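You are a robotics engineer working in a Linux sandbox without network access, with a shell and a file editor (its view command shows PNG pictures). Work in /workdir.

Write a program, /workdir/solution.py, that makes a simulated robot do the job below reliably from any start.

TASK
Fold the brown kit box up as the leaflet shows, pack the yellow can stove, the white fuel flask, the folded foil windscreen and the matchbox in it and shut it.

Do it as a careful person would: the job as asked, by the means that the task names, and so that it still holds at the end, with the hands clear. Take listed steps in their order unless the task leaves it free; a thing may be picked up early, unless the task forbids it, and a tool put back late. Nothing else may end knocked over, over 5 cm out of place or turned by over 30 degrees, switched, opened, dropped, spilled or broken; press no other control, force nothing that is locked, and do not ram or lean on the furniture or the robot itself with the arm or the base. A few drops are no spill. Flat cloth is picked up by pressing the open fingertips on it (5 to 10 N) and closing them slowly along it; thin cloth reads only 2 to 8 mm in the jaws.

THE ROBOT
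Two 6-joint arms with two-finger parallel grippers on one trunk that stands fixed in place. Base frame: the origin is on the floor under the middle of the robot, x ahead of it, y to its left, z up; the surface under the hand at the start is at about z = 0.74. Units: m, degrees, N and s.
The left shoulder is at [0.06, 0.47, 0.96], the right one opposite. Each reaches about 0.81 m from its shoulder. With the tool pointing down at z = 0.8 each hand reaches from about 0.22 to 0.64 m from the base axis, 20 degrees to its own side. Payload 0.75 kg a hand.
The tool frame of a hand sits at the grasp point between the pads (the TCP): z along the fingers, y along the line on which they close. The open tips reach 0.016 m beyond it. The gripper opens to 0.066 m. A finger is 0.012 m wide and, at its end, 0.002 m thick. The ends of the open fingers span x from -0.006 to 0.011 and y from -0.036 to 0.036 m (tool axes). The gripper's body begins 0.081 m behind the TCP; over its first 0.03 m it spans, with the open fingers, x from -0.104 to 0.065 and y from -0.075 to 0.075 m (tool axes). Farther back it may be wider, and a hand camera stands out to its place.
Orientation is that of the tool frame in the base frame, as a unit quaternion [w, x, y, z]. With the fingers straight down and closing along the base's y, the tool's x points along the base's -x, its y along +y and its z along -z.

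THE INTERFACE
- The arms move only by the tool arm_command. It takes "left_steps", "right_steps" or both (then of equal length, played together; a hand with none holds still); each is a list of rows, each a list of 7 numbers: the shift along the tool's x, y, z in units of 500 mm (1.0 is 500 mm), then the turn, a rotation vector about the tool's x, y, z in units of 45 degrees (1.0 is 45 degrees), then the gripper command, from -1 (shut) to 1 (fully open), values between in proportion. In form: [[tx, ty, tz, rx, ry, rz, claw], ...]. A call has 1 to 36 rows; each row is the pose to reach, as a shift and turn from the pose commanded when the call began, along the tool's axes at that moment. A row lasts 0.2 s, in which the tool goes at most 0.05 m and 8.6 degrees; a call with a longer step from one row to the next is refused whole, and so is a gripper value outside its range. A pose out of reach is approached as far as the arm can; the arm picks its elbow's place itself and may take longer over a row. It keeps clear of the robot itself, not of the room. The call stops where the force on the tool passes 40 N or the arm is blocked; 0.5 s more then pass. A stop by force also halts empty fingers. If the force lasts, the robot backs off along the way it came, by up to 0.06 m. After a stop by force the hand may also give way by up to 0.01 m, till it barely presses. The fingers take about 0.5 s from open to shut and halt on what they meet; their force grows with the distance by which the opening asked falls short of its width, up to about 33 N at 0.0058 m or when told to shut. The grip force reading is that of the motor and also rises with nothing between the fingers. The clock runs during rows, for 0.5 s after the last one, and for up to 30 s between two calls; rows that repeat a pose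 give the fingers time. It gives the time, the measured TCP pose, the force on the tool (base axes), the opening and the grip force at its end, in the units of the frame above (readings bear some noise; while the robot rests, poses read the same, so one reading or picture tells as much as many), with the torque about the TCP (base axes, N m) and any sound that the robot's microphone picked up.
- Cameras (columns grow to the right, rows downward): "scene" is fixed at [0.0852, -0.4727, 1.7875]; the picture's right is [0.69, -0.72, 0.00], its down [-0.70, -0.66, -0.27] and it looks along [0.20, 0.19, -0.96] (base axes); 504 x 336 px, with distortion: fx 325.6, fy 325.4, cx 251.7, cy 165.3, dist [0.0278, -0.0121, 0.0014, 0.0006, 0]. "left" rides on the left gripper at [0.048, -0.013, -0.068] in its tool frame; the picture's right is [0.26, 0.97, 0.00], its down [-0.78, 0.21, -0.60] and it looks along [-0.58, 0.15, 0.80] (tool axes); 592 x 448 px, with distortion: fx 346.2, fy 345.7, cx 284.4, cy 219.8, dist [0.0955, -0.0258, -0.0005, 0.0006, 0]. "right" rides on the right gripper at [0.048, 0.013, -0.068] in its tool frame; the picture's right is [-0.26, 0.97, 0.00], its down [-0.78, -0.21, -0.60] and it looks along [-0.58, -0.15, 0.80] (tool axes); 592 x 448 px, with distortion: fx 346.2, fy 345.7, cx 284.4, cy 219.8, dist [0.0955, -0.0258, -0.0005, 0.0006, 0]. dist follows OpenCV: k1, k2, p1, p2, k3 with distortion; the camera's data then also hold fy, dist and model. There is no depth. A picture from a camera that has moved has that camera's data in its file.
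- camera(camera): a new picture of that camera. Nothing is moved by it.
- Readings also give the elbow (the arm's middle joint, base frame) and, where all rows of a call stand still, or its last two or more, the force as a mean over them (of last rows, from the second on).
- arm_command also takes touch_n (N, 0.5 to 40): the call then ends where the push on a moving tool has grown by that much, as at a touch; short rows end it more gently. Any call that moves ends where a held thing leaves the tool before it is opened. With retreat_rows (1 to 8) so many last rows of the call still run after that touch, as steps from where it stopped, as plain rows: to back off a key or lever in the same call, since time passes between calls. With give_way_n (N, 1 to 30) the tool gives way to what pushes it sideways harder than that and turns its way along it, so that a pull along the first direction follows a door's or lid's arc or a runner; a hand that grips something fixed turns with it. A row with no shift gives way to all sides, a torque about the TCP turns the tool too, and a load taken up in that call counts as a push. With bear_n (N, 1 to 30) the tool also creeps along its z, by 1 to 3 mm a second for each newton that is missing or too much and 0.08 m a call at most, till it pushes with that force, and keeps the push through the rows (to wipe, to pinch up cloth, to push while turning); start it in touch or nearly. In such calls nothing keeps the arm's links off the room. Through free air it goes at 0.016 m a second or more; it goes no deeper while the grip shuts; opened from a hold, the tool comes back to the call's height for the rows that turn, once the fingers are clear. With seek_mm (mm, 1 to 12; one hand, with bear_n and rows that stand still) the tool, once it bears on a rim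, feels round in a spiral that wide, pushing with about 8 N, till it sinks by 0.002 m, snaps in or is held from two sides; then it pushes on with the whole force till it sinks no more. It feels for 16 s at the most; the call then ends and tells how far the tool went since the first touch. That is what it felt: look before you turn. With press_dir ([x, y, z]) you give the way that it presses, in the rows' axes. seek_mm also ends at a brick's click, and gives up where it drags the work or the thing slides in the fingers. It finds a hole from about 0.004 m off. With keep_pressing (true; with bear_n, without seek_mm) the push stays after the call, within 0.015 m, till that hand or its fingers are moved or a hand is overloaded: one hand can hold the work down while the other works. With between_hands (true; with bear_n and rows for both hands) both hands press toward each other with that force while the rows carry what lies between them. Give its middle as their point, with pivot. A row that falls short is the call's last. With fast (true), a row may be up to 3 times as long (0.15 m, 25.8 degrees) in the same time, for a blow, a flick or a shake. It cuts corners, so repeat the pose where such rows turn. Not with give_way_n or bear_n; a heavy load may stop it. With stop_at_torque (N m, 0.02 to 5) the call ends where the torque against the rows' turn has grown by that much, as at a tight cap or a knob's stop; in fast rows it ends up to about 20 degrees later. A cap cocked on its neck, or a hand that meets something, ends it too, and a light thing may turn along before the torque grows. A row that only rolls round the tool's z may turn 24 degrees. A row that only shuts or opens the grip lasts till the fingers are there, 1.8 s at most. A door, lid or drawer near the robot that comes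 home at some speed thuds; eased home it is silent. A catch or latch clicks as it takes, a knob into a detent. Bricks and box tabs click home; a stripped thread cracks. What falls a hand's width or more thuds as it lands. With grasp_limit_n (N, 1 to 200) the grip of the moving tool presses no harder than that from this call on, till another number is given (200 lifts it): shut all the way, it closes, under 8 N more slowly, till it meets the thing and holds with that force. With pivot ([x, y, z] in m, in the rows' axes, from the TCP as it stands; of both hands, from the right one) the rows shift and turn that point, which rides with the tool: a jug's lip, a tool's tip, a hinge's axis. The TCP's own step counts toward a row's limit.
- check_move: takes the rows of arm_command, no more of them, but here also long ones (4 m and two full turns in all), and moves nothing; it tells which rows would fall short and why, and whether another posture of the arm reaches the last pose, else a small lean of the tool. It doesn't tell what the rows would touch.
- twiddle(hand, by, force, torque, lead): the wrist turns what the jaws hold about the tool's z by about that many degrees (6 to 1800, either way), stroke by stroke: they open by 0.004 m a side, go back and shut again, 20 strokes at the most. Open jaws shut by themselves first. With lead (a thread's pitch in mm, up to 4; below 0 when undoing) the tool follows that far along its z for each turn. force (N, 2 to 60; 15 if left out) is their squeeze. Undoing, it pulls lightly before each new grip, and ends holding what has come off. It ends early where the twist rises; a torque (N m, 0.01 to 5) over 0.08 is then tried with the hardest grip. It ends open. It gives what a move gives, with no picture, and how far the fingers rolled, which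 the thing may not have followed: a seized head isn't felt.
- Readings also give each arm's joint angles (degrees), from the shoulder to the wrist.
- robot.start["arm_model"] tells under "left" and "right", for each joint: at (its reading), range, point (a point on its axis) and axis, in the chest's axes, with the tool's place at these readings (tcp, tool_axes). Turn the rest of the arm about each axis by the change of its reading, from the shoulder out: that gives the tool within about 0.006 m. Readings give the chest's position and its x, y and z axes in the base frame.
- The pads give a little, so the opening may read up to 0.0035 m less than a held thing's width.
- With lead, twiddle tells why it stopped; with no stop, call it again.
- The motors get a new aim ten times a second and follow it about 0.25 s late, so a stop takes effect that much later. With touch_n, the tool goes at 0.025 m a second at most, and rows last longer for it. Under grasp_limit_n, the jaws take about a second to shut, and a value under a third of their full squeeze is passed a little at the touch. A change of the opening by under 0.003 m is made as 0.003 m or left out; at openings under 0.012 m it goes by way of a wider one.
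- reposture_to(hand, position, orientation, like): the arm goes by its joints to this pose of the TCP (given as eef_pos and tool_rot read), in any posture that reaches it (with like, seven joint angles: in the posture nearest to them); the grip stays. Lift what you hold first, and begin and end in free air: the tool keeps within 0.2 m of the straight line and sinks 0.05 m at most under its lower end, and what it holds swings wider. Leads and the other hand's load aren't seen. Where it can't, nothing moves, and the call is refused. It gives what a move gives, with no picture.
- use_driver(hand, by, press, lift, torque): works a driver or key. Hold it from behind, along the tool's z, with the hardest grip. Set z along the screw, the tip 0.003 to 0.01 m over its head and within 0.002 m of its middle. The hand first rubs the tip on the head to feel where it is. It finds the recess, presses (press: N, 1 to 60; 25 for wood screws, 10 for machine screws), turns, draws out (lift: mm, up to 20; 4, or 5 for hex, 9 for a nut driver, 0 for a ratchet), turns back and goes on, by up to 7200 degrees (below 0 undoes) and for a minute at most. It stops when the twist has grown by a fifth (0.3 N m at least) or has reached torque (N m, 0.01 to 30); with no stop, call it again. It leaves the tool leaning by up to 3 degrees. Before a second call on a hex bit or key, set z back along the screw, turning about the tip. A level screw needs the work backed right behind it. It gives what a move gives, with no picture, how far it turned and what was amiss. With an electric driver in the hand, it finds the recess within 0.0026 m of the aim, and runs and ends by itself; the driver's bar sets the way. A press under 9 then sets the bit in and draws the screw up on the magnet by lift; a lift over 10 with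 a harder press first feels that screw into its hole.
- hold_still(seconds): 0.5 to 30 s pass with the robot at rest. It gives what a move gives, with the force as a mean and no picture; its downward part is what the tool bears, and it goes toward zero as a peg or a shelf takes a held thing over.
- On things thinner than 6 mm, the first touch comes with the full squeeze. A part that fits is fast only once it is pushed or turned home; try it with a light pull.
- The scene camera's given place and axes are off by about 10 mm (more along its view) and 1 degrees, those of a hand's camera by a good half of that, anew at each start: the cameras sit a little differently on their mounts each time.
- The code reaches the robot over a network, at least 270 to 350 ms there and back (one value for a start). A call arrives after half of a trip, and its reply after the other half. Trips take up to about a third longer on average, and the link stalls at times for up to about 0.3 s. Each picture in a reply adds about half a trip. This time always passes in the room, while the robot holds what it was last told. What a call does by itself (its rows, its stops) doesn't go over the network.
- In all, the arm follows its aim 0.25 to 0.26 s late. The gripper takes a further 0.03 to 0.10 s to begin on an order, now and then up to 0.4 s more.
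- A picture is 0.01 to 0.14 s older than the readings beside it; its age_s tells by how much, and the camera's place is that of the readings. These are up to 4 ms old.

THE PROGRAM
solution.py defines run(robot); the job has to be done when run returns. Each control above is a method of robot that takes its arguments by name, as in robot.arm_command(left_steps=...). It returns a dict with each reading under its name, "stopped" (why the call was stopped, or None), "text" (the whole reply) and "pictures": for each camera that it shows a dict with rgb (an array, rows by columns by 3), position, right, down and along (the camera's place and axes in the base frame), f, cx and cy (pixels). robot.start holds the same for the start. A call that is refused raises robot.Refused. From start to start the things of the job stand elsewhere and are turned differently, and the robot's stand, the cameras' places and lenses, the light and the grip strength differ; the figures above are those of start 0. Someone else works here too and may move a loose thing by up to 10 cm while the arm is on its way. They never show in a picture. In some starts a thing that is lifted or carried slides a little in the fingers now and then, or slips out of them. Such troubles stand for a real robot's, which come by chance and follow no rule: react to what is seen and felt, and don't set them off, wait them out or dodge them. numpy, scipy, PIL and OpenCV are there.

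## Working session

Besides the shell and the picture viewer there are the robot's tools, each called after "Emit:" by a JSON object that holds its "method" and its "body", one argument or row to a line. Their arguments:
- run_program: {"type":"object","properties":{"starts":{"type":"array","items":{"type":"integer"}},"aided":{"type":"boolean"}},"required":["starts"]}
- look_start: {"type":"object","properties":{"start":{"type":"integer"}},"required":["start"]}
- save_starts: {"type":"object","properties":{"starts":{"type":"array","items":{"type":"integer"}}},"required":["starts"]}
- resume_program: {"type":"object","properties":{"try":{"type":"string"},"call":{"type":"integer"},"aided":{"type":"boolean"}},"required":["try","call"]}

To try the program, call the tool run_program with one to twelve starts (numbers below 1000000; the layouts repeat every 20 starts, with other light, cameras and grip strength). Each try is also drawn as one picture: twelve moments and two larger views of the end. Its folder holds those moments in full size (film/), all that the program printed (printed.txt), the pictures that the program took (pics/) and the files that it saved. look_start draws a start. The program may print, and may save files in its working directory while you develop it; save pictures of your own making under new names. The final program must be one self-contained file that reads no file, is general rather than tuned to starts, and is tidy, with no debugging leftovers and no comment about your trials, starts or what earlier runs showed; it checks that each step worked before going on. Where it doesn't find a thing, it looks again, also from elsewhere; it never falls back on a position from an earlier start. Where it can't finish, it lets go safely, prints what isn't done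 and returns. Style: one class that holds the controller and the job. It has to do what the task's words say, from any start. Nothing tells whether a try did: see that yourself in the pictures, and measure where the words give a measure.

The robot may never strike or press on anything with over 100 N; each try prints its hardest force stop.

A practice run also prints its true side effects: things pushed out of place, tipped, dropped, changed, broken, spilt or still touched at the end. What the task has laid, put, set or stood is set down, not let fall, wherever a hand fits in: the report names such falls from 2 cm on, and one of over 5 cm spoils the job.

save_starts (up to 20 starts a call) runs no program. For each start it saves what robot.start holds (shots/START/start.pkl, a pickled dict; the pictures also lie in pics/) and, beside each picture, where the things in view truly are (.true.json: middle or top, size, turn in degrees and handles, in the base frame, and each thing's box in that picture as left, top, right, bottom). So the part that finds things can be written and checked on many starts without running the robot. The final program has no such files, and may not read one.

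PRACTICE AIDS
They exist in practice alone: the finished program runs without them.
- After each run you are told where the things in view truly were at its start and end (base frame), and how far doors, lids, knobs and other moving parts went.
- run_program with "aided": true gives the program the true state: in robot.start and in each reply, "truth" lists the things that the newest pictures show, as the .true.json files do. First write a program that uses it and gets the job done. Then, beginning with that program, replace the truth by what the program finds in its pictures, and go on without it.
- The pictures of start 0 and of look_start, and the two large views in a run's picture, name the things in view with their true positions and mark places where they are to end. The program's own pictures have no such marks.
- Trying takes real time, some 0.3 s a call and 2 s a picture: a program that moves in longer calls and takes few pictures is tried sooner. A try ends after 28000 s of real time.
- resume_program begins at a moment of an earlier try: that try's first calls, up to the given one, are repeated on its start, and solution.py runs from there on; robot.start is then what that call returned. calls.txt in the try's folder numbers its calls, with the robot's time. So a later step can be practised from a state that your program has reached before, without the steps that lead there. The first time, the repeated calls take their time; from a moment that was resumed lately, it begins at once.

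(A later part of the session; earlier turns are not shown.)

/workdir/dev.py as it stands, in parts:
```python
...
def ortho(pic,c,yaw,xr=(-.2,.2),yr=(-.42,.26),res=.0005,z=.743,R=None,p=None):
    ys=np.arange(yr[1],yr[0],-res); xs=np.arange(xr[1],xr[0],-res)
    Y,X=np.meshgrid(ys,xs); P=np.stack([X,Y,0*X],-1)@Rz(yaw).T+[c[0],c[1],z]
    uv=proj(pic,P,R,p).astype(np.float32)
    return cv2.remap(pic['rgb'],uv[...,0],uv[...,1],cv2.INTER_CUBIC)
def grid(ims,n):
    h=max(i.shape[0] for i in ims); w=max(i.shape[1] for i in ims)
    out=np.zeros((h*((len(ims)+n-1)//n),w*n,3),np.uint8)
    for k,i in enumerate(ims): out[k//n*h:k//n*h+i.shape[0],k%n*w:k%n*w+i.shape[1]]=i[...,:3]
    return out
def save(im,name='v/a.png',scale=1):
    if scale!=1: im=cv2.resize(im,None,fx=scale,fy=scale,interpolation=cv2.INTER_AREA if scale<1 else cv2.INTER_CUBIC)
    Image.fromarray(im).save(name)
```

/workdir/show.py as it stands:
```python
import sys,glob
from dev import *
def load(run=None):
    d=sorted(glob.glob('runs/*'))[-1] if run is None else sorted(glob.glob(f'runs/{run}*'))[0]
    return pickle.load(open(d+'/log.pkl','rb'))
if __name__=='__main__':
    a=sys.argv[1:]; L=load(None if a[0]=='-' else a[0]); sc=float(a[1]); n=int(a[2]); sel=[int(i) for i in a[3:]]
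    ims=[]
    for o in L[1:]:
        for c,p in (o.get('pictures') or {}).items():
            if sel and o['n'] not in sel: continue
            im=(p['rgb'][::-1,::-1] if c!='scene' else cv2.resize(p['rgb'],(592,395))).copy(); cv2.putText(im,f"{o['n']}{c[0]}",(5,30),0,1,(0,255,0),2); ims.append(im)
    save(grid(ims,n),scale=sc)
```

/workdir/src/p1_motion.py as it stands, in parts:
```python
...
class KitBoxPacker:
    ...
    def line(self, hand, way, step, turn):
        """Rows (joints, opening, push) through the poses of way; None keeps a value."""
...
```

Emit:
{"method": "run_program", "body": {
  "starts": [1,23,44,67,88,110],
  "aided": true
}}

```text
start 1: the program ran to its end; ended at 72 s after 41 calls; force stops 0; side effects: none; picture: runs/099_start1/film.png
truly, at the start (base frame, m): brown kit box middle [0.358, -0.316, 0.741], turned 164.0 degrees; yellow can stove middle [0.338, 0.166, 0.772], turned 33.0 degrees; brown kit box inside top [0.357, -0.317, 0.743], turned 164.0 degrees; white fuel flask middle [0.42, 0.112, 0.761], turned 33.0 degrees; folded foil windscreen middle [0.466, 0.041, 0.758], turned 33.0 degrees; matchbox middle [0.409, 0.212, 0.757], turned 123.0 degrees; kit goods board middle [0.418, 0.116, 0.75], turned 33.0 degrees; brown kit box right front ear middle [0.274, -0.164, 0.741], turned to -0.0 degrees (shut 90.0, open 0.0); brown kit box wall top middle [0.4, -0.169, 0.741], turned to -0.0 degrees (shut 90.0, open 0.0); brown kit box front wall middle [0.392, -0.197, 0.741], turned to -0.0 degrees (shut 90.0, open 0.0); brown kit box inner wall middle [0.408, -0.14, 0.741], turned to -0.0 degrees (shut 90.0, open 0.0); brown kit box right side middle [0.239, -0.282, 0.741], turned to 0.0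 degrees (shut 90.0, open 0.0); brown kit box left front ear middle [0.51, -0.232, 0.741], turned to -0.0 degrees (shut 90.0, open 0.0); brown kit box left side middle [0.476, -0.35, 0.741], turned to 0.0 degrees (shut 90.0, open 0.0); brown kit box right back ear middle [0.205, -0.399, 0.741], turned to 0.0 degrees (shut 90.0, open 0.0); brown kit box back wall middle [0.323, -0.434, 0.741], turned to -0.0 degrees (shut 90.0, open 0.0)
truly, at the end (base frame, m): brown kit box middle [0.358, -0.316, 0.741], turned 164.0 degrees; yellow can stove middle [0.338, 0.166, 0.772], turned 33.0 degrees; brown kit box inside top [0.357, -0.317, 0.743], turned 164.0 degrees; white fuel flask middle [0.42, 0.112, 0.761], turned 33.0 degrees; folded foil windscreen middle [0.466, 0.041, 0.758], turned 33.0 degrees; matchbox middle [0.409, 0.212, 0.757], turned 123.0 degrees; kit goods board middle [0.418, 0.116, 0.75], turned 33.0 degrees; brown kit box back wall middle [0.323, -0.434, 0.741], turned to -0.0 degrees (shut 90.0, open 0.0); brown kit box left back ear middle [0.442, -0.468, 0.741], turned to 0.0 degrees (shut 90.0, open 0.0); brown kit box lid middle [0.291, -0.548, 0.741], turned to 0.0 degrees (shut 90.0, open 0.0); brown kit box left lid wing middle [0.398, -0.582, 0.741], turned to 0.0 degrees (shut 90.0, open 0.0); brown kit box left side middle [0.476, -0.35, 0.741], turned to 0.0 degrees (shut 90.0, open 0.0); brown kit box right back ear middle [0.205, -0.399, 0.741], turned to 0.0 degrees (shut 90.0, open 0.0); brown kit box right lid wing middle [0.181, -0.52, 0.741], turned to 0.0 degrees (shut 90.0, open 0.0); brown kit box lid flap middle [0.259, -0.657, 0.741], turned to 0.0 degrees (shut 90.0, open 0.0); brown kit box right side middle [0.239, -0.282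, 0.741], turned to 0.0 degrees (shut 90.0, open 0.0)
truly, parts that move: brown kit box right front ear turns from 90 (shut) to 0 (open) degrees: -0 at the start, -0 to -0 on the way, -0 at the end; brown kit box wall top turns from 90 (shut) to 0 (open) degrees: -0 at the start, -0 to -0 on the way, -0 at the end; brown kit box front wall turns from 90 (shut) to 0 (open) degrees: -0 at the start, -0 to -0 on the way, -0 at the end; brown kit box inner wall turns from 90 (shut) to 0 (open) degrees: -0 at the start, -0 to -0 on the way, -0 at the end; brown kit box right side turns from 90 (shut) to 0 (open) degrees: 0 at the start, 0 to 0 on the way, 0 at the end; brown kit box left front ear turns from 90 (shut) to 0 (open) degrees: -0 at the start, -0 to -0 on the way, -0 at the end; brown kit box left side turns from 90 (shut) to 0 (open) degrees: 0 at the start, 0 to 0 on the way, 0 at the end; brown kit box right back ear turns from 90 (shut) to 0 (open) degrees: 0 at the start, 0 to 0 on the way, 0 at the end

start 23: the program ran to its end; ended at 69 s after 40 calls; force stops 0; side effects: none; picture: runs/099_start23/film.png
truly, at the start (base frame, m): brown kit box middle [0.414, -0.344, 0.742], turned -166.0 degrees; yellow can stove middle [0.403, -0.028, 0.772], turned 120.0 degrees; brown kit box inside top [0.414, -0.346, 0.743], turned -166.0 degrees; white fuel flask middle [0.461, 0.052, 0.761], turned 120.0 degrees; folded foil windscreen middle [0.534, 0.095, 0.758], turned 120.0 degrees; matchbox middle [0.361, 0.045, 0.757], turned -150.0 degrees; brown kit box left side middle [0.533, -0.313, 0.742], turned to -0.0 degrees (shut 90.0, open 0.0); brown kit box back wall middle [0.445, -0.463, 0.742], turned to 0.1 degrees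 (shut 90.0, open 0.0); brown kit box left back ear middle [0.564, -0.432, 0.742], turned to 0.0 degrees (shut 90.0, open 0.0); brown kit box front wall middle [0.383, -0.225, 0.742], turned to -0.0 degrees (shut 90.0, open 0.0); brown kit box right side middle [0.295, -0.375, 0.742], turned to 0.0 degrees (shut 90.0, open 0.0); box leaflet middle [0.712, -0.332, 0.873], turned -86.0 degrees; brown kit box left front ear middle [0.502, -0.195, 0.742], turned to -0.0 degrees (shut 90.0, open 0.0); brown kit box wall top middle [0.376, -0.196, 0.742], turned to 0.0 degrees (shut 90.0, open 0.0); brown kit box right back ear middle [0.326, -0.493, 0.741], turned to 0.0 degrees (shut 90.0, open 0.0); brown kit box inner wall middle [0.368, -0.167, 0.742], turned to 0.0 degrees (shut 90.0, open 0.0)
truly, at the end (base frame, m): brown kit box middle [0.414, -0.344, 0.742], turned -166.0 degrees; yellow can stove middle [0.403, -0.028, 0.772], turned 120.0 degrees; brown kit box inside top [0.414, -0.346, 0.743], turned -166.0 degrees; white fuel flask middle [0.461, 0.052, 0.761], turned 120.0 degrees; folded foil windscreen middle [0.534, 0.095, 0.758], turned 120.0 degrees; matchbox middle [0.361, 0.045, 0.757], turned -150.0 degrees; kit goods board middle [0.457, 0.049, 0.75], turned 120.0 degrees; brown kit box inner wall middle [0.368, -0.167, 0.742], turned to 0.0 degrees (shut 90.0, open 0.0); brown kit box right back ear middle [0.326, -0.493, 0.741], turned to 0.0 degrees (shut 90.0, open 0.0); brown kit box back wall middle [0.445, -0.463, 0.742], turned to 0.1 degrees (shut 90.0, open 0.0); brown kit box wall top middle [0.376, -0.196, 0.742], turned to 0.0 degrees (shut 90.0, open 0.0); brown kit box right side middle [0.295, -0.375, 0.742], turned to 0.0 degrees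 (shut 90.0, open 0.0); brown kit box right lid wing middle [0.366, -0.609, 0.743], turned to -0.0 degrees (shut 90.0, open 0.0); brown kit box lid middle [0.474, -0.578, 0.743], turned to 0.6 degrees (shut 90.0, open 0.0); brown kit box front wall middle [0.383, -0.225, 0.742], turned to -0.0 degrees (shut 90.0, open 0.0); brown kit box left front ear middle [0.502, -0.195, 0.742], turned to -0.0 degrees (shut 90.0, open 0.0)
truly, parts that move: brown kit box left side turns from 90 (shut) to 0 (open) degrees: -0 at the start, -0 to -0 on the way, -0 at the end; brown kit box back wall turns from 90 (shut) to 0 (open) degrees: 0.1 at the start, 0.1 to 0.1 on the way, 0.1 at the end; brown kit box left back ear turns from 90 (shut) to 0 (open) degrees: 0 at the start, 0 to 0 on the way, 0 at the end; brown kit box front wall turns from 90 (shut) to 0 (open) degrees: -0 at the start, -0 to -0 on the way, -0 at the end; brown kit box right side turns from 90 (shut) to 0 (open) degrees: 0 at the start, 0 to 0 on the way, 0 at the end; brown kit box left front ear turns from 90 (shut) to 0 (open) degrees: -0 at the start, -0 to -0 on the way, -0 at the end; brown kit box wall top turns from 90 (shut) to 0 (open) degrees: 0 at the start, 0 to 0 on the way, 0 at the end; brown kit box right back ear turns from 90 (shut) to 0 (open) degrees: 0 at the start, 0 to 0 on the way, 0 at the end

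start 44: the program ran to its end; ended at 62 s after 36 calls; force stops 0; side effects: none; picture: runs/099_start44/film.png
truly, at the start (base frame, m): brown kit box middle [0.421, -0.424, 0.741], turned 179.0 degrees; yellow can stove middle [0.51, -0.04, 0.772], turned -179.0 degrees; brown kit box inside top [0.421, -0.425, 0.743], turned 179.0 degrees; white fuel flask middle [0.468, 0.049, 0.761], turned -179.0 degrees; folded foil windscreen middle [0.466, 0.134, 0.758], turned -179.0 degrees; matchbox middle [0.425, -0.042, 0.757], turned -89.0 degrees; brown kit box front wall middle [0.424, -0.301, 0.741], turned to -0.0 degrees (shut 90.0, open 0.0); brown kit box wall top middle [0.425, -0.271, 0.741], turned to -0.0 degrees (shut 90.0, open 0.0); kit goods board middle [0.468, 0.044, 0.75], turned -179.0 degrees; brown kit box inner wall middle [0.426, -0.241, 0.741], turned to -0.0 degrees (shut 90.0, open 0.0); brown kit box right side middle [0.298, -0.421, 0.741], turned to 0.0 degrees (shut 90.0, open 0.0); brown kit box right front ear middle [0.301, -0.298, 0.741], turned to -0.0 degrees (shut 90.0, open 0.0); brown kit box left side middle [0.545, -0.427, 0.741], turned to 0.0 degrees (shut 90.0, open 0.0); brown kit box left front ear middle [0.547, -0.304, 0.741], turned to -0.0 degrees (shut 90.0, open 0.0); brown kit box back wall middle [0.418, -0.547, 0.741], turned to -0.0 degrees (shut 90.0, open 0.0); brown kit box right back ear middle [0.295, -0.543, 0.741], turned to 0.0 degrees (shut 90.0, open 0.0)
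truly, at the end (base frame, m): brown kit box middle [0.421, -0.424, 0.741], turned 179.0 degrees; yellow can stove middle [0.51, -0.04, 0.772], turned -179.0 degrees; brown kit box inside top [0.421, -0.425, 0.743], turned 179.0 degrees; white fuel flask middle [0.468, 0.049, 0.761], turned -179.0 degrees; folded foil windscreen middle [0.466, 0.134, 0.758], turned -179.0 degrees; matchbox middle [0.425, -0.042, 0.757], turned -89.0 degrees; kit goods board middle [0.468, 0.044, 0.75], turned -179.0 degrees; brown kit box right side middle [0.298, -0.421, 0.741], turned to 0.0 degrees (shut 90.0, open 0.0); brown kit box right back ear middle [0.295, -0.543, 0.741], turned to 0.0 degrees (shut 90.0, open 0.0); brown kit box back wall middle [0.418, -0.547, 0.741], turned to -0.0 degrees (shut 90.0, open 0.0); brown kit box right front ear middle [0.301, -0.298, 0.741], turned to -0.0 degrees (shut 90.0, open 0.0); brown kit box front wall middle [0.424, -0.301, 0.741], turned to -0.0 degrees (shut 90.0, open 0.0); brown kit box left side middle [0.545, -0.427, 0.741], turned to 0.0 degrees (shut 90.0, open 0.0); brown kit box left back ear middle [0.541, -0.549, 0.741], turned to 0.0 degrees (shut 90.0, open 0.0); brown kit box right lid wing middle [0.303, -0.666, 0.741], turned to 0.0 degrees (shut 90.0, open 0.0); brown kit box lid middle [0.416, -0.665, 0.741], turned to 0.0 degrees (shut 90.0, open 0.0)
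truly, parts that move: brown kit box front wall turns from 90 (shut) to 0 (open) degrees: -0 at the start, -0 to -0 on the way, -0 at the end; brown kit box wall top turns from 90 (shut) to 0 (open) degrees: -0 at the start, -0 to -0 on the way, -0 at the end; brown kit box inner wall turns from 90 (shut) to 0 (open) degrees: -0 at the start, -0 to -0 on the way, -0 at the end; brown kit box right side turns from 90 (shut) to 0 (open) degrees: 0 at the start, 0 to 0 on the way, 0 at the end; brown kit box right front ear turns from 90 (shut) to 0 (open) degrees: -0 at the start, -0 to -0 on the way, -0 at the end; brown kit box left side turns from 90 (shut) to 0 (open) degrees: 0 at the start, 0 to 0 on the way, 0 at the end; brown kit box left front ear turns from 90 (shut) to 0 (open) degrees: -0 at the start, -0 to -0 on the way, -0 at the end; brown kit box back wall turns from 90 (shut) to 0 (open) degrees: -0 at the start, -0 to -0 on the way, -0 at the end

start 67: the program ran to its end; ended at 63 s after 36 calls; force stops 0; side effects: none; picture: runs/099_start67/film.png
truly, at the start (base frame, m): brown kit box middle [0.358, -0.228, 0.741], turned -165.0 degrees; yellow can stove middle [0.508, 0.048, 0.772], turned 138.0 degrees; brown kit box inside top [0.359, -0.23, 0.743], turned -165.0 degrees; white fuel flask middle [0.538, 0.142, 0.761], turned 138.0 degrees; folded foil windscreen middle [0.595, 0.205, 0.758], turned 138.0 degrees; matchbox middle [0.445, 0.105, 0.757], turned -132.0 degrees; kit goods board middle [0.535, 0.138, 0.75], turned 138.0 degrees; brown kit box right front ear middle [0.208, -0.14, 0.741], turned to -0.0 degrees (shut 90.0, open 0.0); brown kit box front wall middle [0.327, -0.109, 0.741], turned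 to -0.0 degrees (shut 90.0, open 0.0); brown kit box wall top middle [0.32, -0.08, 0.741], turned to -0.0 degrees (shut 90.0, open 0.0); brown kit box inner wall middle [0.312, -0.051, 0.741], turned to -0.0 degrees (shut 90.0, open 0.0); brown kit box right side middle [0.239, -0.259, 0.741], turned to -0.0 degrees (shut 90.0, open 0.0); brown kit box left front ear middle [0.446, -0.078, 0.741], turned to -0.0 degrees (shut 90.0, open 0.0); brown kit box left side middle [0.477, -0.197, 0.741], turned to 0.0 degrees (shut 90.0, open 0.0); brown kit box right back ear middle [0.27, -0.378, 0.741], turned to 0.0 degrees (shut 90.0, open 0.0); brown kit box back wall middle [0.389, -0.347, 0.741], turned to -0.0 degrees (shut 90.0, open 0.0)
truly, at the end (base frame, m): brown kit box middle [0.358, -0.228, 0.741], turned -165.0 degrees; yellow can stove middle [0.508, 0.048, 0.772], turned 138.0 degrees; brown kit box inside top [0.359, -0.23, 0.743], turned -165.0 degrees; white fuel flask middle [0.538, 0.142, 0.761], turned 138.0 degrees; folded foil windscreen middle [0.595, 0.205, 0.758], turned 138.0 degrees; matchbox middle [0.445, 0.105, 0.757], turned -132.0 degrees; kit goods board middle [0.535, 0.138, 0.75], turned 138.0 degrees; brown kit box left front ear middle [0.446, -0.078, 0.741], turned to -0.0 degrees (shut 90.0, open 0.0); brown kit box inner wall middle [0.312, -0.051, 0.741], turned to -0.0 degrees (shut 90.0, open 0.0); brown kit box wall top middle [0.32, -0.08, 0.741], turned to -0.0 degrees (shut 90.0, open 0.0); brown kit box right lid wing middle [0.31, -0.493, 0.741], turned to 0.0 degrees (shut 90.0, open 0.0); brown kit box lid middle [0.419, -0.461, 0.741], turned to 0.0 degrees (shut 90.0, open 0.0); brown kit box front wall middle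 [0.327, -0.109, 0.741], turned to -0.0 degrees (shut 90.0, open 0.0); brown kit box back wall middle [0.389, -0.347, 0.741], turned to -0.0 degrees (shut 90.0, open 0.0); brown kit box right back ear middle [0.27, -0.378, 0.741], turned to 0.0 degrees (shut 90.0, open 0.0); brown kit box lid flap middle [0.447, -0.571, 0.741], turned to 0.0 degrees (shut 90.0, open 0.0)
truly, parts that move: brown kit box right front ear turns from 90 (shut) to 0 (open) degrees: -0 at the start, -0 to -0 on the way, -0 at the end; brown kit box front wall turns from 90 (shut) to 0 (open) degrees: -0 at the start, -0 to -0 on the way, -0 at the end; brown kit box wall top turns from 90 (shut) to 0 (open) degrees: -0 at the start, -0 to -0 on the way, -0 at the end; brown kit box inner wall turns from 90 (shut) to 0 (open) degrees: -0 at the start, -0 to -0 on the way, -0 at the end; brown kit box right side turns from 90 (shut) to 0 (open) degrees: -0 at the start, -0 to -0 on the way, -0 at the end; brown kit box left front ear turns from 90 (shut) to 0 (open) degrees: -0 at the start, -0 to -0 on the way, -0 at the end; brown kit box left side turns from 90 (shut) to 0 (open) degrees: 0 at the start, 0 to 0 on the way, 0 at the end; brown kit box right back ear turns from 90 (shut) to 0 (open) degrees: 0 at the start, 0 to 0 on the way, 0 at the end

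start 88: the program ran to its end; ended at 67 s after 38 calls; force stops 0; side effects: none; picture: runs/099_start88/film.png
truly, at the start (base frame, m): brown kit box middle [0.401, -0.428, 0.741], turned -179.0 degrees; yellow can stove middle [0.302, 0.121, 0.772], turned 1.0 degrees; brown kit box inside top [0.401, -0.43, 0.743], turned -179.0 degrees; white fuel flask middle [0.343, 0.032, 0.761], turned 1.0 degrees; folded foil windscreen middle [0.345, -0.053, 0.758], turned 1.0 degrees; matchbox middle [0.387, 0.122, 0.757], turned 91.0 degrees; kit goods board middle [0.343, 0.037, 0.75], turned 1.0 degrees; brown kit box front wall middle [0.4, -0.305, 0.741], turned to -0.0 degrees (shut 90.0, open 0.0); brown kit box right side middle [0.278, -0.43, 0.741], turned to 0.0 degrees (shut 90.0, open 0.0); brown kit box wall top middle [0.399, -0.275, 0.741], turned to -0.0 degrees (shut 90.0, open 0.0); brown kit box right front ear middle [0.277, -0.307, 0.741], turned to -0.0 degrees (shut 90.0, open 0.0); brown kit box inner wall middle [0.399, -0.246, 0.741], turned to -0.0 degrees (shut 90.0, open 0.0); brown kit box left side middle [0.524, -0.427, 0.741], turned to 0.0 degrees (shut 90.0, open 0.0); brown kit box back wall middle [0.403, -0.552, 0.741], turned to -0.0 degrees (shut 90.0, open 0.0); brown kit box left front ear middle [0.523, -0.304, 0.741], turned to -0.0 degrees (shut 90.0, open 0.0); brown kit box right back ear middle [0.28, -0.552, 0.741], turned to 0.0 degrees (shut 90.0, open 0.0)
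truly, at the end (base frame, m): brown kit box middle [0.401, -0.428, 0.741], turned -179.0 degrees; yellow can stove middle [0.302, 0.121, 0.772], turned 1.0 degrees; brown kit box inside top [0.401, -0.43, 0.743], turned -179.0 degrees; white fuel flask middle [0.343, 0.032, 0.761], turned 1.0 degrees; folded foil windscreen middle [0.345, -0.053, 0.758], turned 1.0 degrees; matchbox middle [0.387, 0.122, 0.757], turned 91.0 degrees; kit goods board middle [0.343, 0.037, 0.75], turned 1.0 degrees; brown kit box right side middle [0.278, -0.43, 0.741], turned to 0.0 degrees (shut 90.0, open 0.0); brown kit box back wall middle [0.403, -0.552, 0.741], turned to -0.0 degrees (shut 90.0, open 0.0); brown kit box right back ear middle [0.28, -0.552, 0.741], turned to 0.0 degrees (shut 90.0, open 0.0); brown kit box front wall middle [0.4, -0.305, 0.741], turned to -0.0 degrees (shut 90.0, open 0.0); brown kit box left side middle [0.524, -0.427, 0.741], turned to 0.0 degrees (shut 90.0, open 0.0); brown kit box right front ear middle [0.277, -0.307, 0.741], turned to -0.0 degrees (shut 90.0, open 0.0); brown kit box left back ear middle [0.526, -0.549, 0.741], turned to 0.0 degrees (shut 90.0, open 0.0); brown kit box wall top middle [0.399, -0.275, 0.741], turned to -0.0 degrees (shut 90.0, open 0.0); brown kit box lid middle [0.404, -0.67, 0.741], turned to 0.0 degrees (shut 90.0, open 0.0)
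truly, parts that move: brown kit box front wall turns from 90 (shut) to 0 (open) degrees: -0 at the start, -0 to -0 on the way, -0 at the end; brown kit box right side turns from 90 (shut) to 0 (open) degrees: 0 at the start, 0 to 0 on the way, 0 at the end; brown kit box wall top turns from 90 (shut) to 0 (open) degrees: -0 at the start, -0 to -0 on the way, -0 at the end; brown kit box right front ear turns from 90 (shut) to 0 (open) degrees: -0 at the start, -0 to -0 on the way, -0 at the end; brown kit box inner wall turns from 90 (shut) to 0 (open) degrees: -0 at the start, -0 to -0 on the way, -0 at the end; brown kit box left side turns from 90 (shut) to 0 (open) degrees: 0 at the start, 0 to 0 on the way, 0 at the end; brown kit box back wall turns from 90 (shut) to 0 (open) degrees: -0 at the start, -0 to -0 on the way, -0 at the end; brown kit box left front ear turns from 90 (shut) to 0 (open) degrees: -0 at the start, -0 to -0 on the way, -0 at the end

start 110: the program ran to its end; ended at 69 s after 42 calls; force stops 0; side effects: none; picture: runs/099_start110/film.png
truly, at the start (base frame, m): brown kit box middle [0.434, -0.307, 0.741], turned 177.0 degrees; yellow can stove middle [0.413, -0.01, 0.772], turned 131.0 degrees; brown kit box inside top [0.434, -0.308, 0.743], turned 177.0 degrees; white fuel flask middle [0.454, 0.079, 0.761], turned 131.0 degrees; folded foil windscreen middle [0.518, 0.135, 0.758], turned 131.0 degrees; matchbox middle [0.357, 0.054, 0.757], turned -139.0 degrees; kit goods board middle [0.45, 0.076, 0.75], turned 131.0 degrees; brown kit box right front ear middle [0.319, -0.177, 0.741], turned to -0.0 degrees (shut 90.0, open 0.0); brown kit box front wall middle [0.442, -0.184, 0.741], turned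 to -0.0 degrees (shut 90.0, open 0.0); brown kit box right side middle [0.311, -0.299, 0.741], turned to 0.0 degrees (shut 90.0, open 0.0); brown kit box wall top middle [0.443, -0.154, 0.741], turned to -0.0 degrees (shut 90.0, open 0.0); brown kit box inner wall middle [0.445, -0.124, 0.741], turned to -0.0 degrees (shut 90.0, open 0.0); brown kit box left front ear middle [0.564, -0.192, 0.741], turned to -0.0 degrees (shut 90.0, open 0.0); brown kit box right back ear middle [0.304, -0.422, 0.741], turned to 0.0 degrees (shut 90.0, open 0.0); brown kit box left side middle [0.557, -0.314, 0.741], turned to 0.0 degrees (shut 90.0, open 0.0); brown kit box back wall middle [0.427, -0.43, 0.741], turned to -0.0 degrees (shut 90.0, open 0.0)
truly, at the end (base frame, m): brown kit box middle [0.434, -0.307, 0.741], turned 177.0 degrees; yellow can stove middle [0.413, -0.01, 0.772], turned 131.0 degrees; brown kit box inside top [0.434, -0.308, 0.743], turned 177.0 degrees; white fuel flask middle [0.454, 0.079, 0.761], turned 131.0 degrees; folded foil windscreen middle [0.518, 0.135, 0.758], turned 131.0 degrees; matchbox middle [0.357, 0.054, 0.757], turned -139.0 degrees; kit goods board middle [0.45, 0.076, 0.75], turned 131.0 degrees; brown kit box inner wall middle [0.445, -0.124, 0.741], turned to -0.0 degrees (shut 90.0, open 0.0); brown kit box right back ear middle [0.304, -0.422, 0.741], turned to 0.0 degrees (shut 90.0, open 0.0); brown kit box back wall middle [0.427, -0.43, 0.741], turned to -0.0 degrees (shut 90.0, open 0.0); brown kit box right lid wing middle [0.307, -0.544, 0.741], turned to 0.0 degrees (shut 90.0, open 0.0); brown kit box lid middle [0.42, -0.547, 0.741], turned to 0.0 degrees (shut 90.0, open 0.0); brown kit box right front ear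 middle [0.319, -0.177, 0.741], turned to -0.0 degrees (shut 90.0, open 0.0); brown kit box wall top middle [0.443, -0.154, 0.741], turned to -0.0 degrees (shut 90.0, open 0.0); brown kit box front wall middle [0.442, -0.184, 0.741], turned to -0.0 degrees (shut 90.0, open 0.0); brown kit box right side middle [0.311, -0.299, 0.741], turned to 0.0 degrees (shut 90.0, open 0.0)
truly, parts that move: brown kit box right front ear turns from 90 (shut) to 0 (open) degrees: -0 at the start, -0 to -0 on the way, -0 at the end; brown kit box front wall turns from 90 (shut) to 0 (open) degrees: -0 at the start, -0 to -0 on the way, -0 at the end; brown kit box right side turns from 90 (shut) to 0 (open) degrees: 0 at the start, 0 to 0 on the way, 0 at the end; brown kit box wall top turns from 90 (shut) to 0 (open) degrees: -0 at the start, -0 to -0 on the way, -0 at the end; brown kit box inner wall turns from 90 (shut) to 0 (open) degrees: -0 at the start, -0 to -0 on the way, -0 at the end; brown kit box left front ear turns from 90 (shut) to 0 (open) degrees: -0 at the start, -0 to -0 on the way, -0 at the end; brown kit box right back ear turns from 90 (shut) to 0 (open) degrees: 0 at the start, 0 to 0 on the way, 0 at the end; brown kit box left side turns from 90 (shut) to 0 (open) degrees: 0 at the start, 0 to 0 on the way, 0 at the end
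```

```bash
cd /workdir; grep -c skip runs/099*/out.txt; cut -c1-90 runs/099_start23/out.txt; python3 show.py 099_start23 0.56 4
```

```text
runs/099_start1/out.txt:1
runs/099_start110/out.txt:0
runs/099_start23/out.txt:0
runs/099_start44/out.txt:8
runs/099_start67/out.txt:4
runs/099_start88/out.txt:4
right high (0.45,) [ 36. -19. 106.   0.  93.  36.] None
right cal (0.3, 0, 0) [ 28.  -3. 116.   0.  67.  28.] None
right cal (0.24, 70, 0) [ 28.   6. 116.  -0.  57. -42.] None
right cal (0.28, 100, 20) [  -3.    9.  115.   22.   63. -114.] None
right cal (0.26, 135, -15) [  25.    4.  115.  -17.   57. -102.] None
right cal (0.28, 0, -20) [-11.  30.  72.  -4.  97. -11.] None
right cal (0.24, -70, 0) [-12.  20.  97.   0.  64.  58.] None
right cal (0.28, -100, 20) [ 26.  30.  81. -16.  81. 131.] None
right cal (0.2, -40, -10) [ 31.  21. 102.  11.  61.  66.] None
left cal (np.float64(0.4), np.float64(-65.29747651881355), 20) [-69.  34.  58.   1.  68.  
left cal (np.float64(0.3), np.float64(-100.29747651881355), 30) [-52.  54.  43. -24.  64. 
left cal (np.float64(0.24000000000000002), np.float64(-65.29747651881355), 30) [-67.  55. 
left survey (0.42, -45, 0) [-57.  20.  64.  -0.  96. -12.] None
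left survey (0.42, 0, -5) [-44.  16.  68.  -4. 100. -45.] None
left stove (0.19, np.float64(-60.0), 0) [-56.  53.  39.   0.  87.   4.] None
left flask (0.19, np.float64(-60.0), 0) [-46.  46.  56.   0.  78.  14.] None
left windscreen (0.19, np.float64(-60.0), 0) [-38.  53.  42.   0.  84.  22.] None
left matchbox (0.19, np.float64(30.0), 0) [-58.  41.  66.  -0.  73. -88.] None
```

View /workdir/v/a.png

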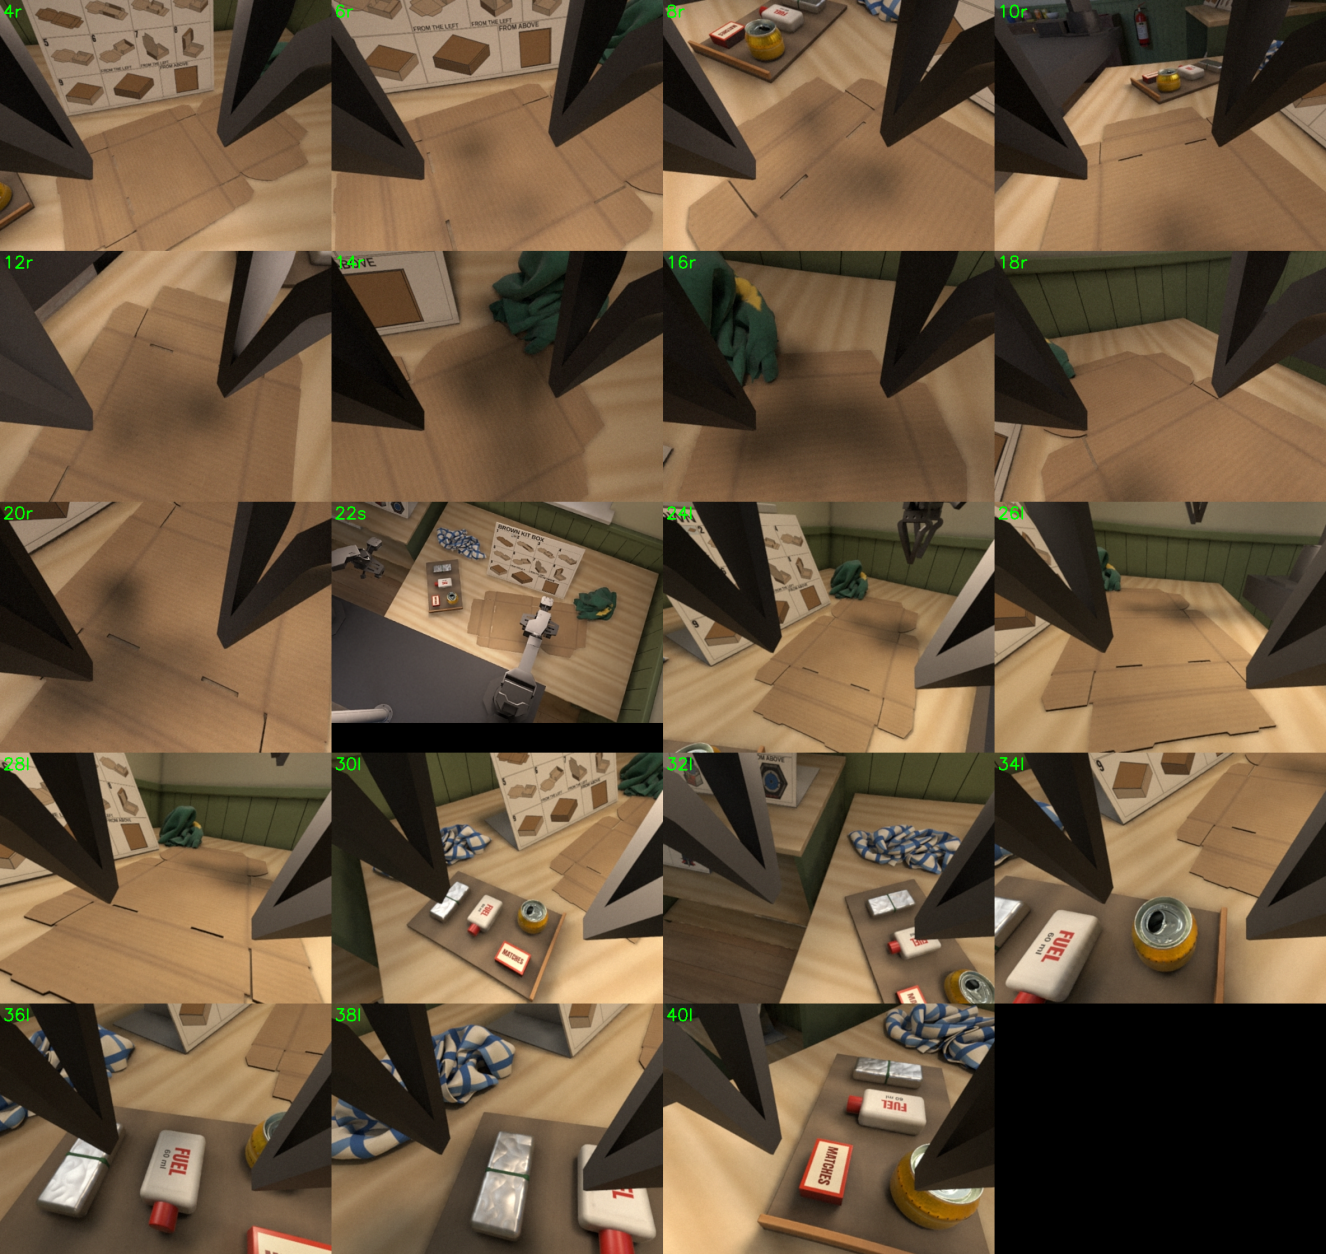

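```bash
cd /workdir && cat > t8.py <<'E'
from show import *
L=load('099_start110')
P=[o['pictures']['right']['rgb'] for o in L[1:] if 'right' in (o.get('pictures') or {})]
m=np.stack(P).astype(float); im=np.median(m,0); im=(255*(im/255)**.6).astype(np.uint8)
im=cv2.resize(im,None,fx=2,fy=2,interpolation=cv2.INTER_CUBIC)
for u in range(0,592,50): cv2.putText(im,str(u),(2*u,12),0,.45,(0,0,255),1); cv2.line(im,(2*u,0),(2*u,896),(0,160,255),1)
for v in range(0,448,50): cv2.putText(im,str(v),(0,2*v+12),0,.45,(0,0,255),1); cv2.line(im,(0,2*v),(1184,2*v),(0,160,255),1)
save(im[100:])
E
python3 t8.py; cat t6.py | head -30
```

```text
from dev import *
from scipy.spatial.transform import Rotation as Ro
ims=[]
for n in range(0,20,2):
    S=pickle.load(open(f'shots/{n}/start.pkl','rb')); p=S['pictures']['right']; w,x,y,z=S['right_tool_rot']; R=Ro.from_quat([x,y,z,w]).as_matrix(); P=np.array(S['right_eef_pos'])
    im=cv2.resize(((p['rgb']/255.)**.5*255).astype(np.uint8),None,fx=3,fy=3,interpolation=cv2.INTER_CUBIC)
    for s in(-1,1):
        uv=proj(p,np.array([P+R@[x,s*.033,.016] for x in(-.006,0,.006,.011)]))*3+1
        for k,u in enumerate(uv): cv2.circle(im,tuple(u.astype(int)),3,[(255,0,0),(0,255,0),(0,0,255),(255,255,0)][k],-1)
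        c=uv[1].astype(int); ims.append(im[max(c[1]-130,0):c[1]+130,max(c[0]-130,0):c[0]+130][::-1,::-1].copy())
save(grid(ims,5),scale=1)
```

View /workdir/v/a.png

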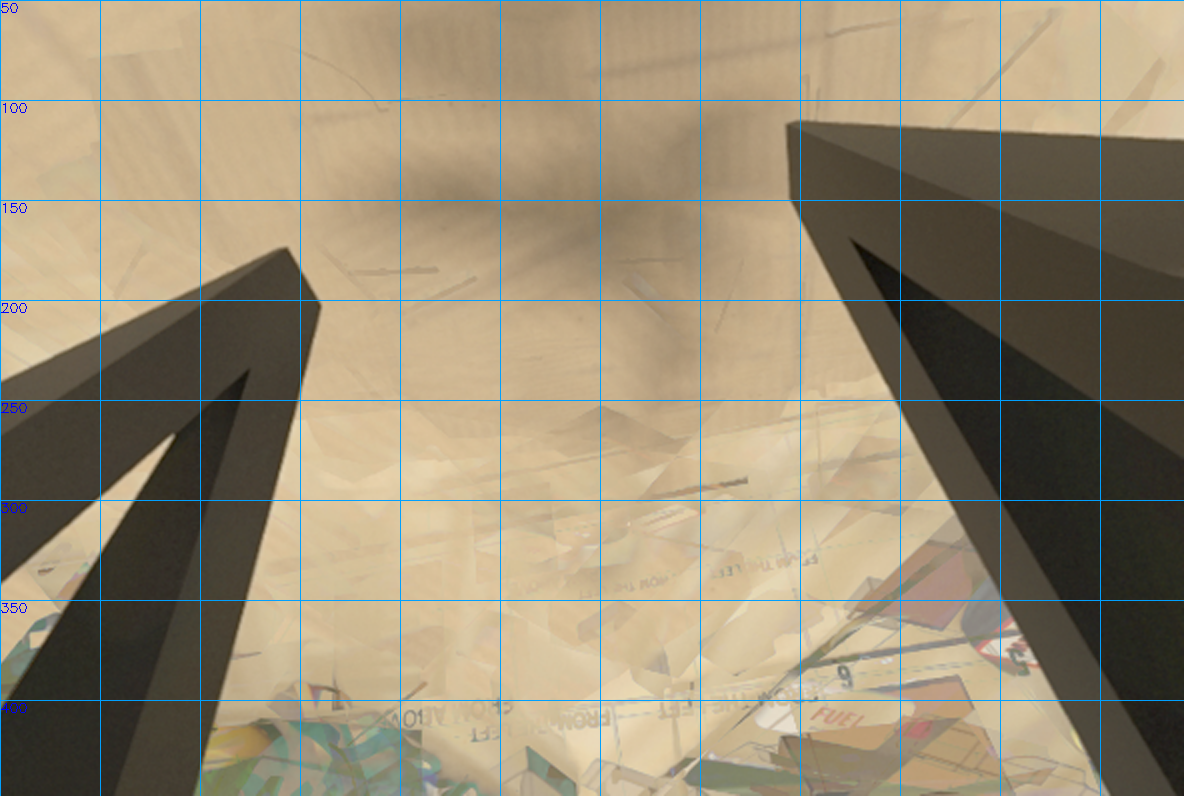

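```bash
cd /workdir && cat > t8.py <<'E'
from show import *
import glob
ims=[]
for d in sorted(glob.glob('runs/099*')):
    L=pickle.load(open(d+'/log.pkl','rb')); row=[]
    for p in ([o['pictures']['scene'] for o in L[1:] if 'scene' in (o.get('pictures') or {})][0],[o['pictures']['right'] for o in L if o.get('tag')=='high'][0]):
        im=ortho(p,(0,0),0,xr=(.1,.7),yr=(-.9,.1),res=.003); f=np.log(cv2.GaussianBlur(im.astype(np.float32),(0,0),1.2)+6)
        r=f[...,0]-f[...,1]; m=np.median(r[im[...,0]>90]); row+=[im,cv2.applyColorMap(np.clip((r-m)*1000+128,0,255).astype(np.uint8),cv2.COLORMAP_JET)[...,::-1]]
    ims+=row
save(grid(ims,4),scale=.9)
E
python3 t8.py
```

```text
(no output)
```

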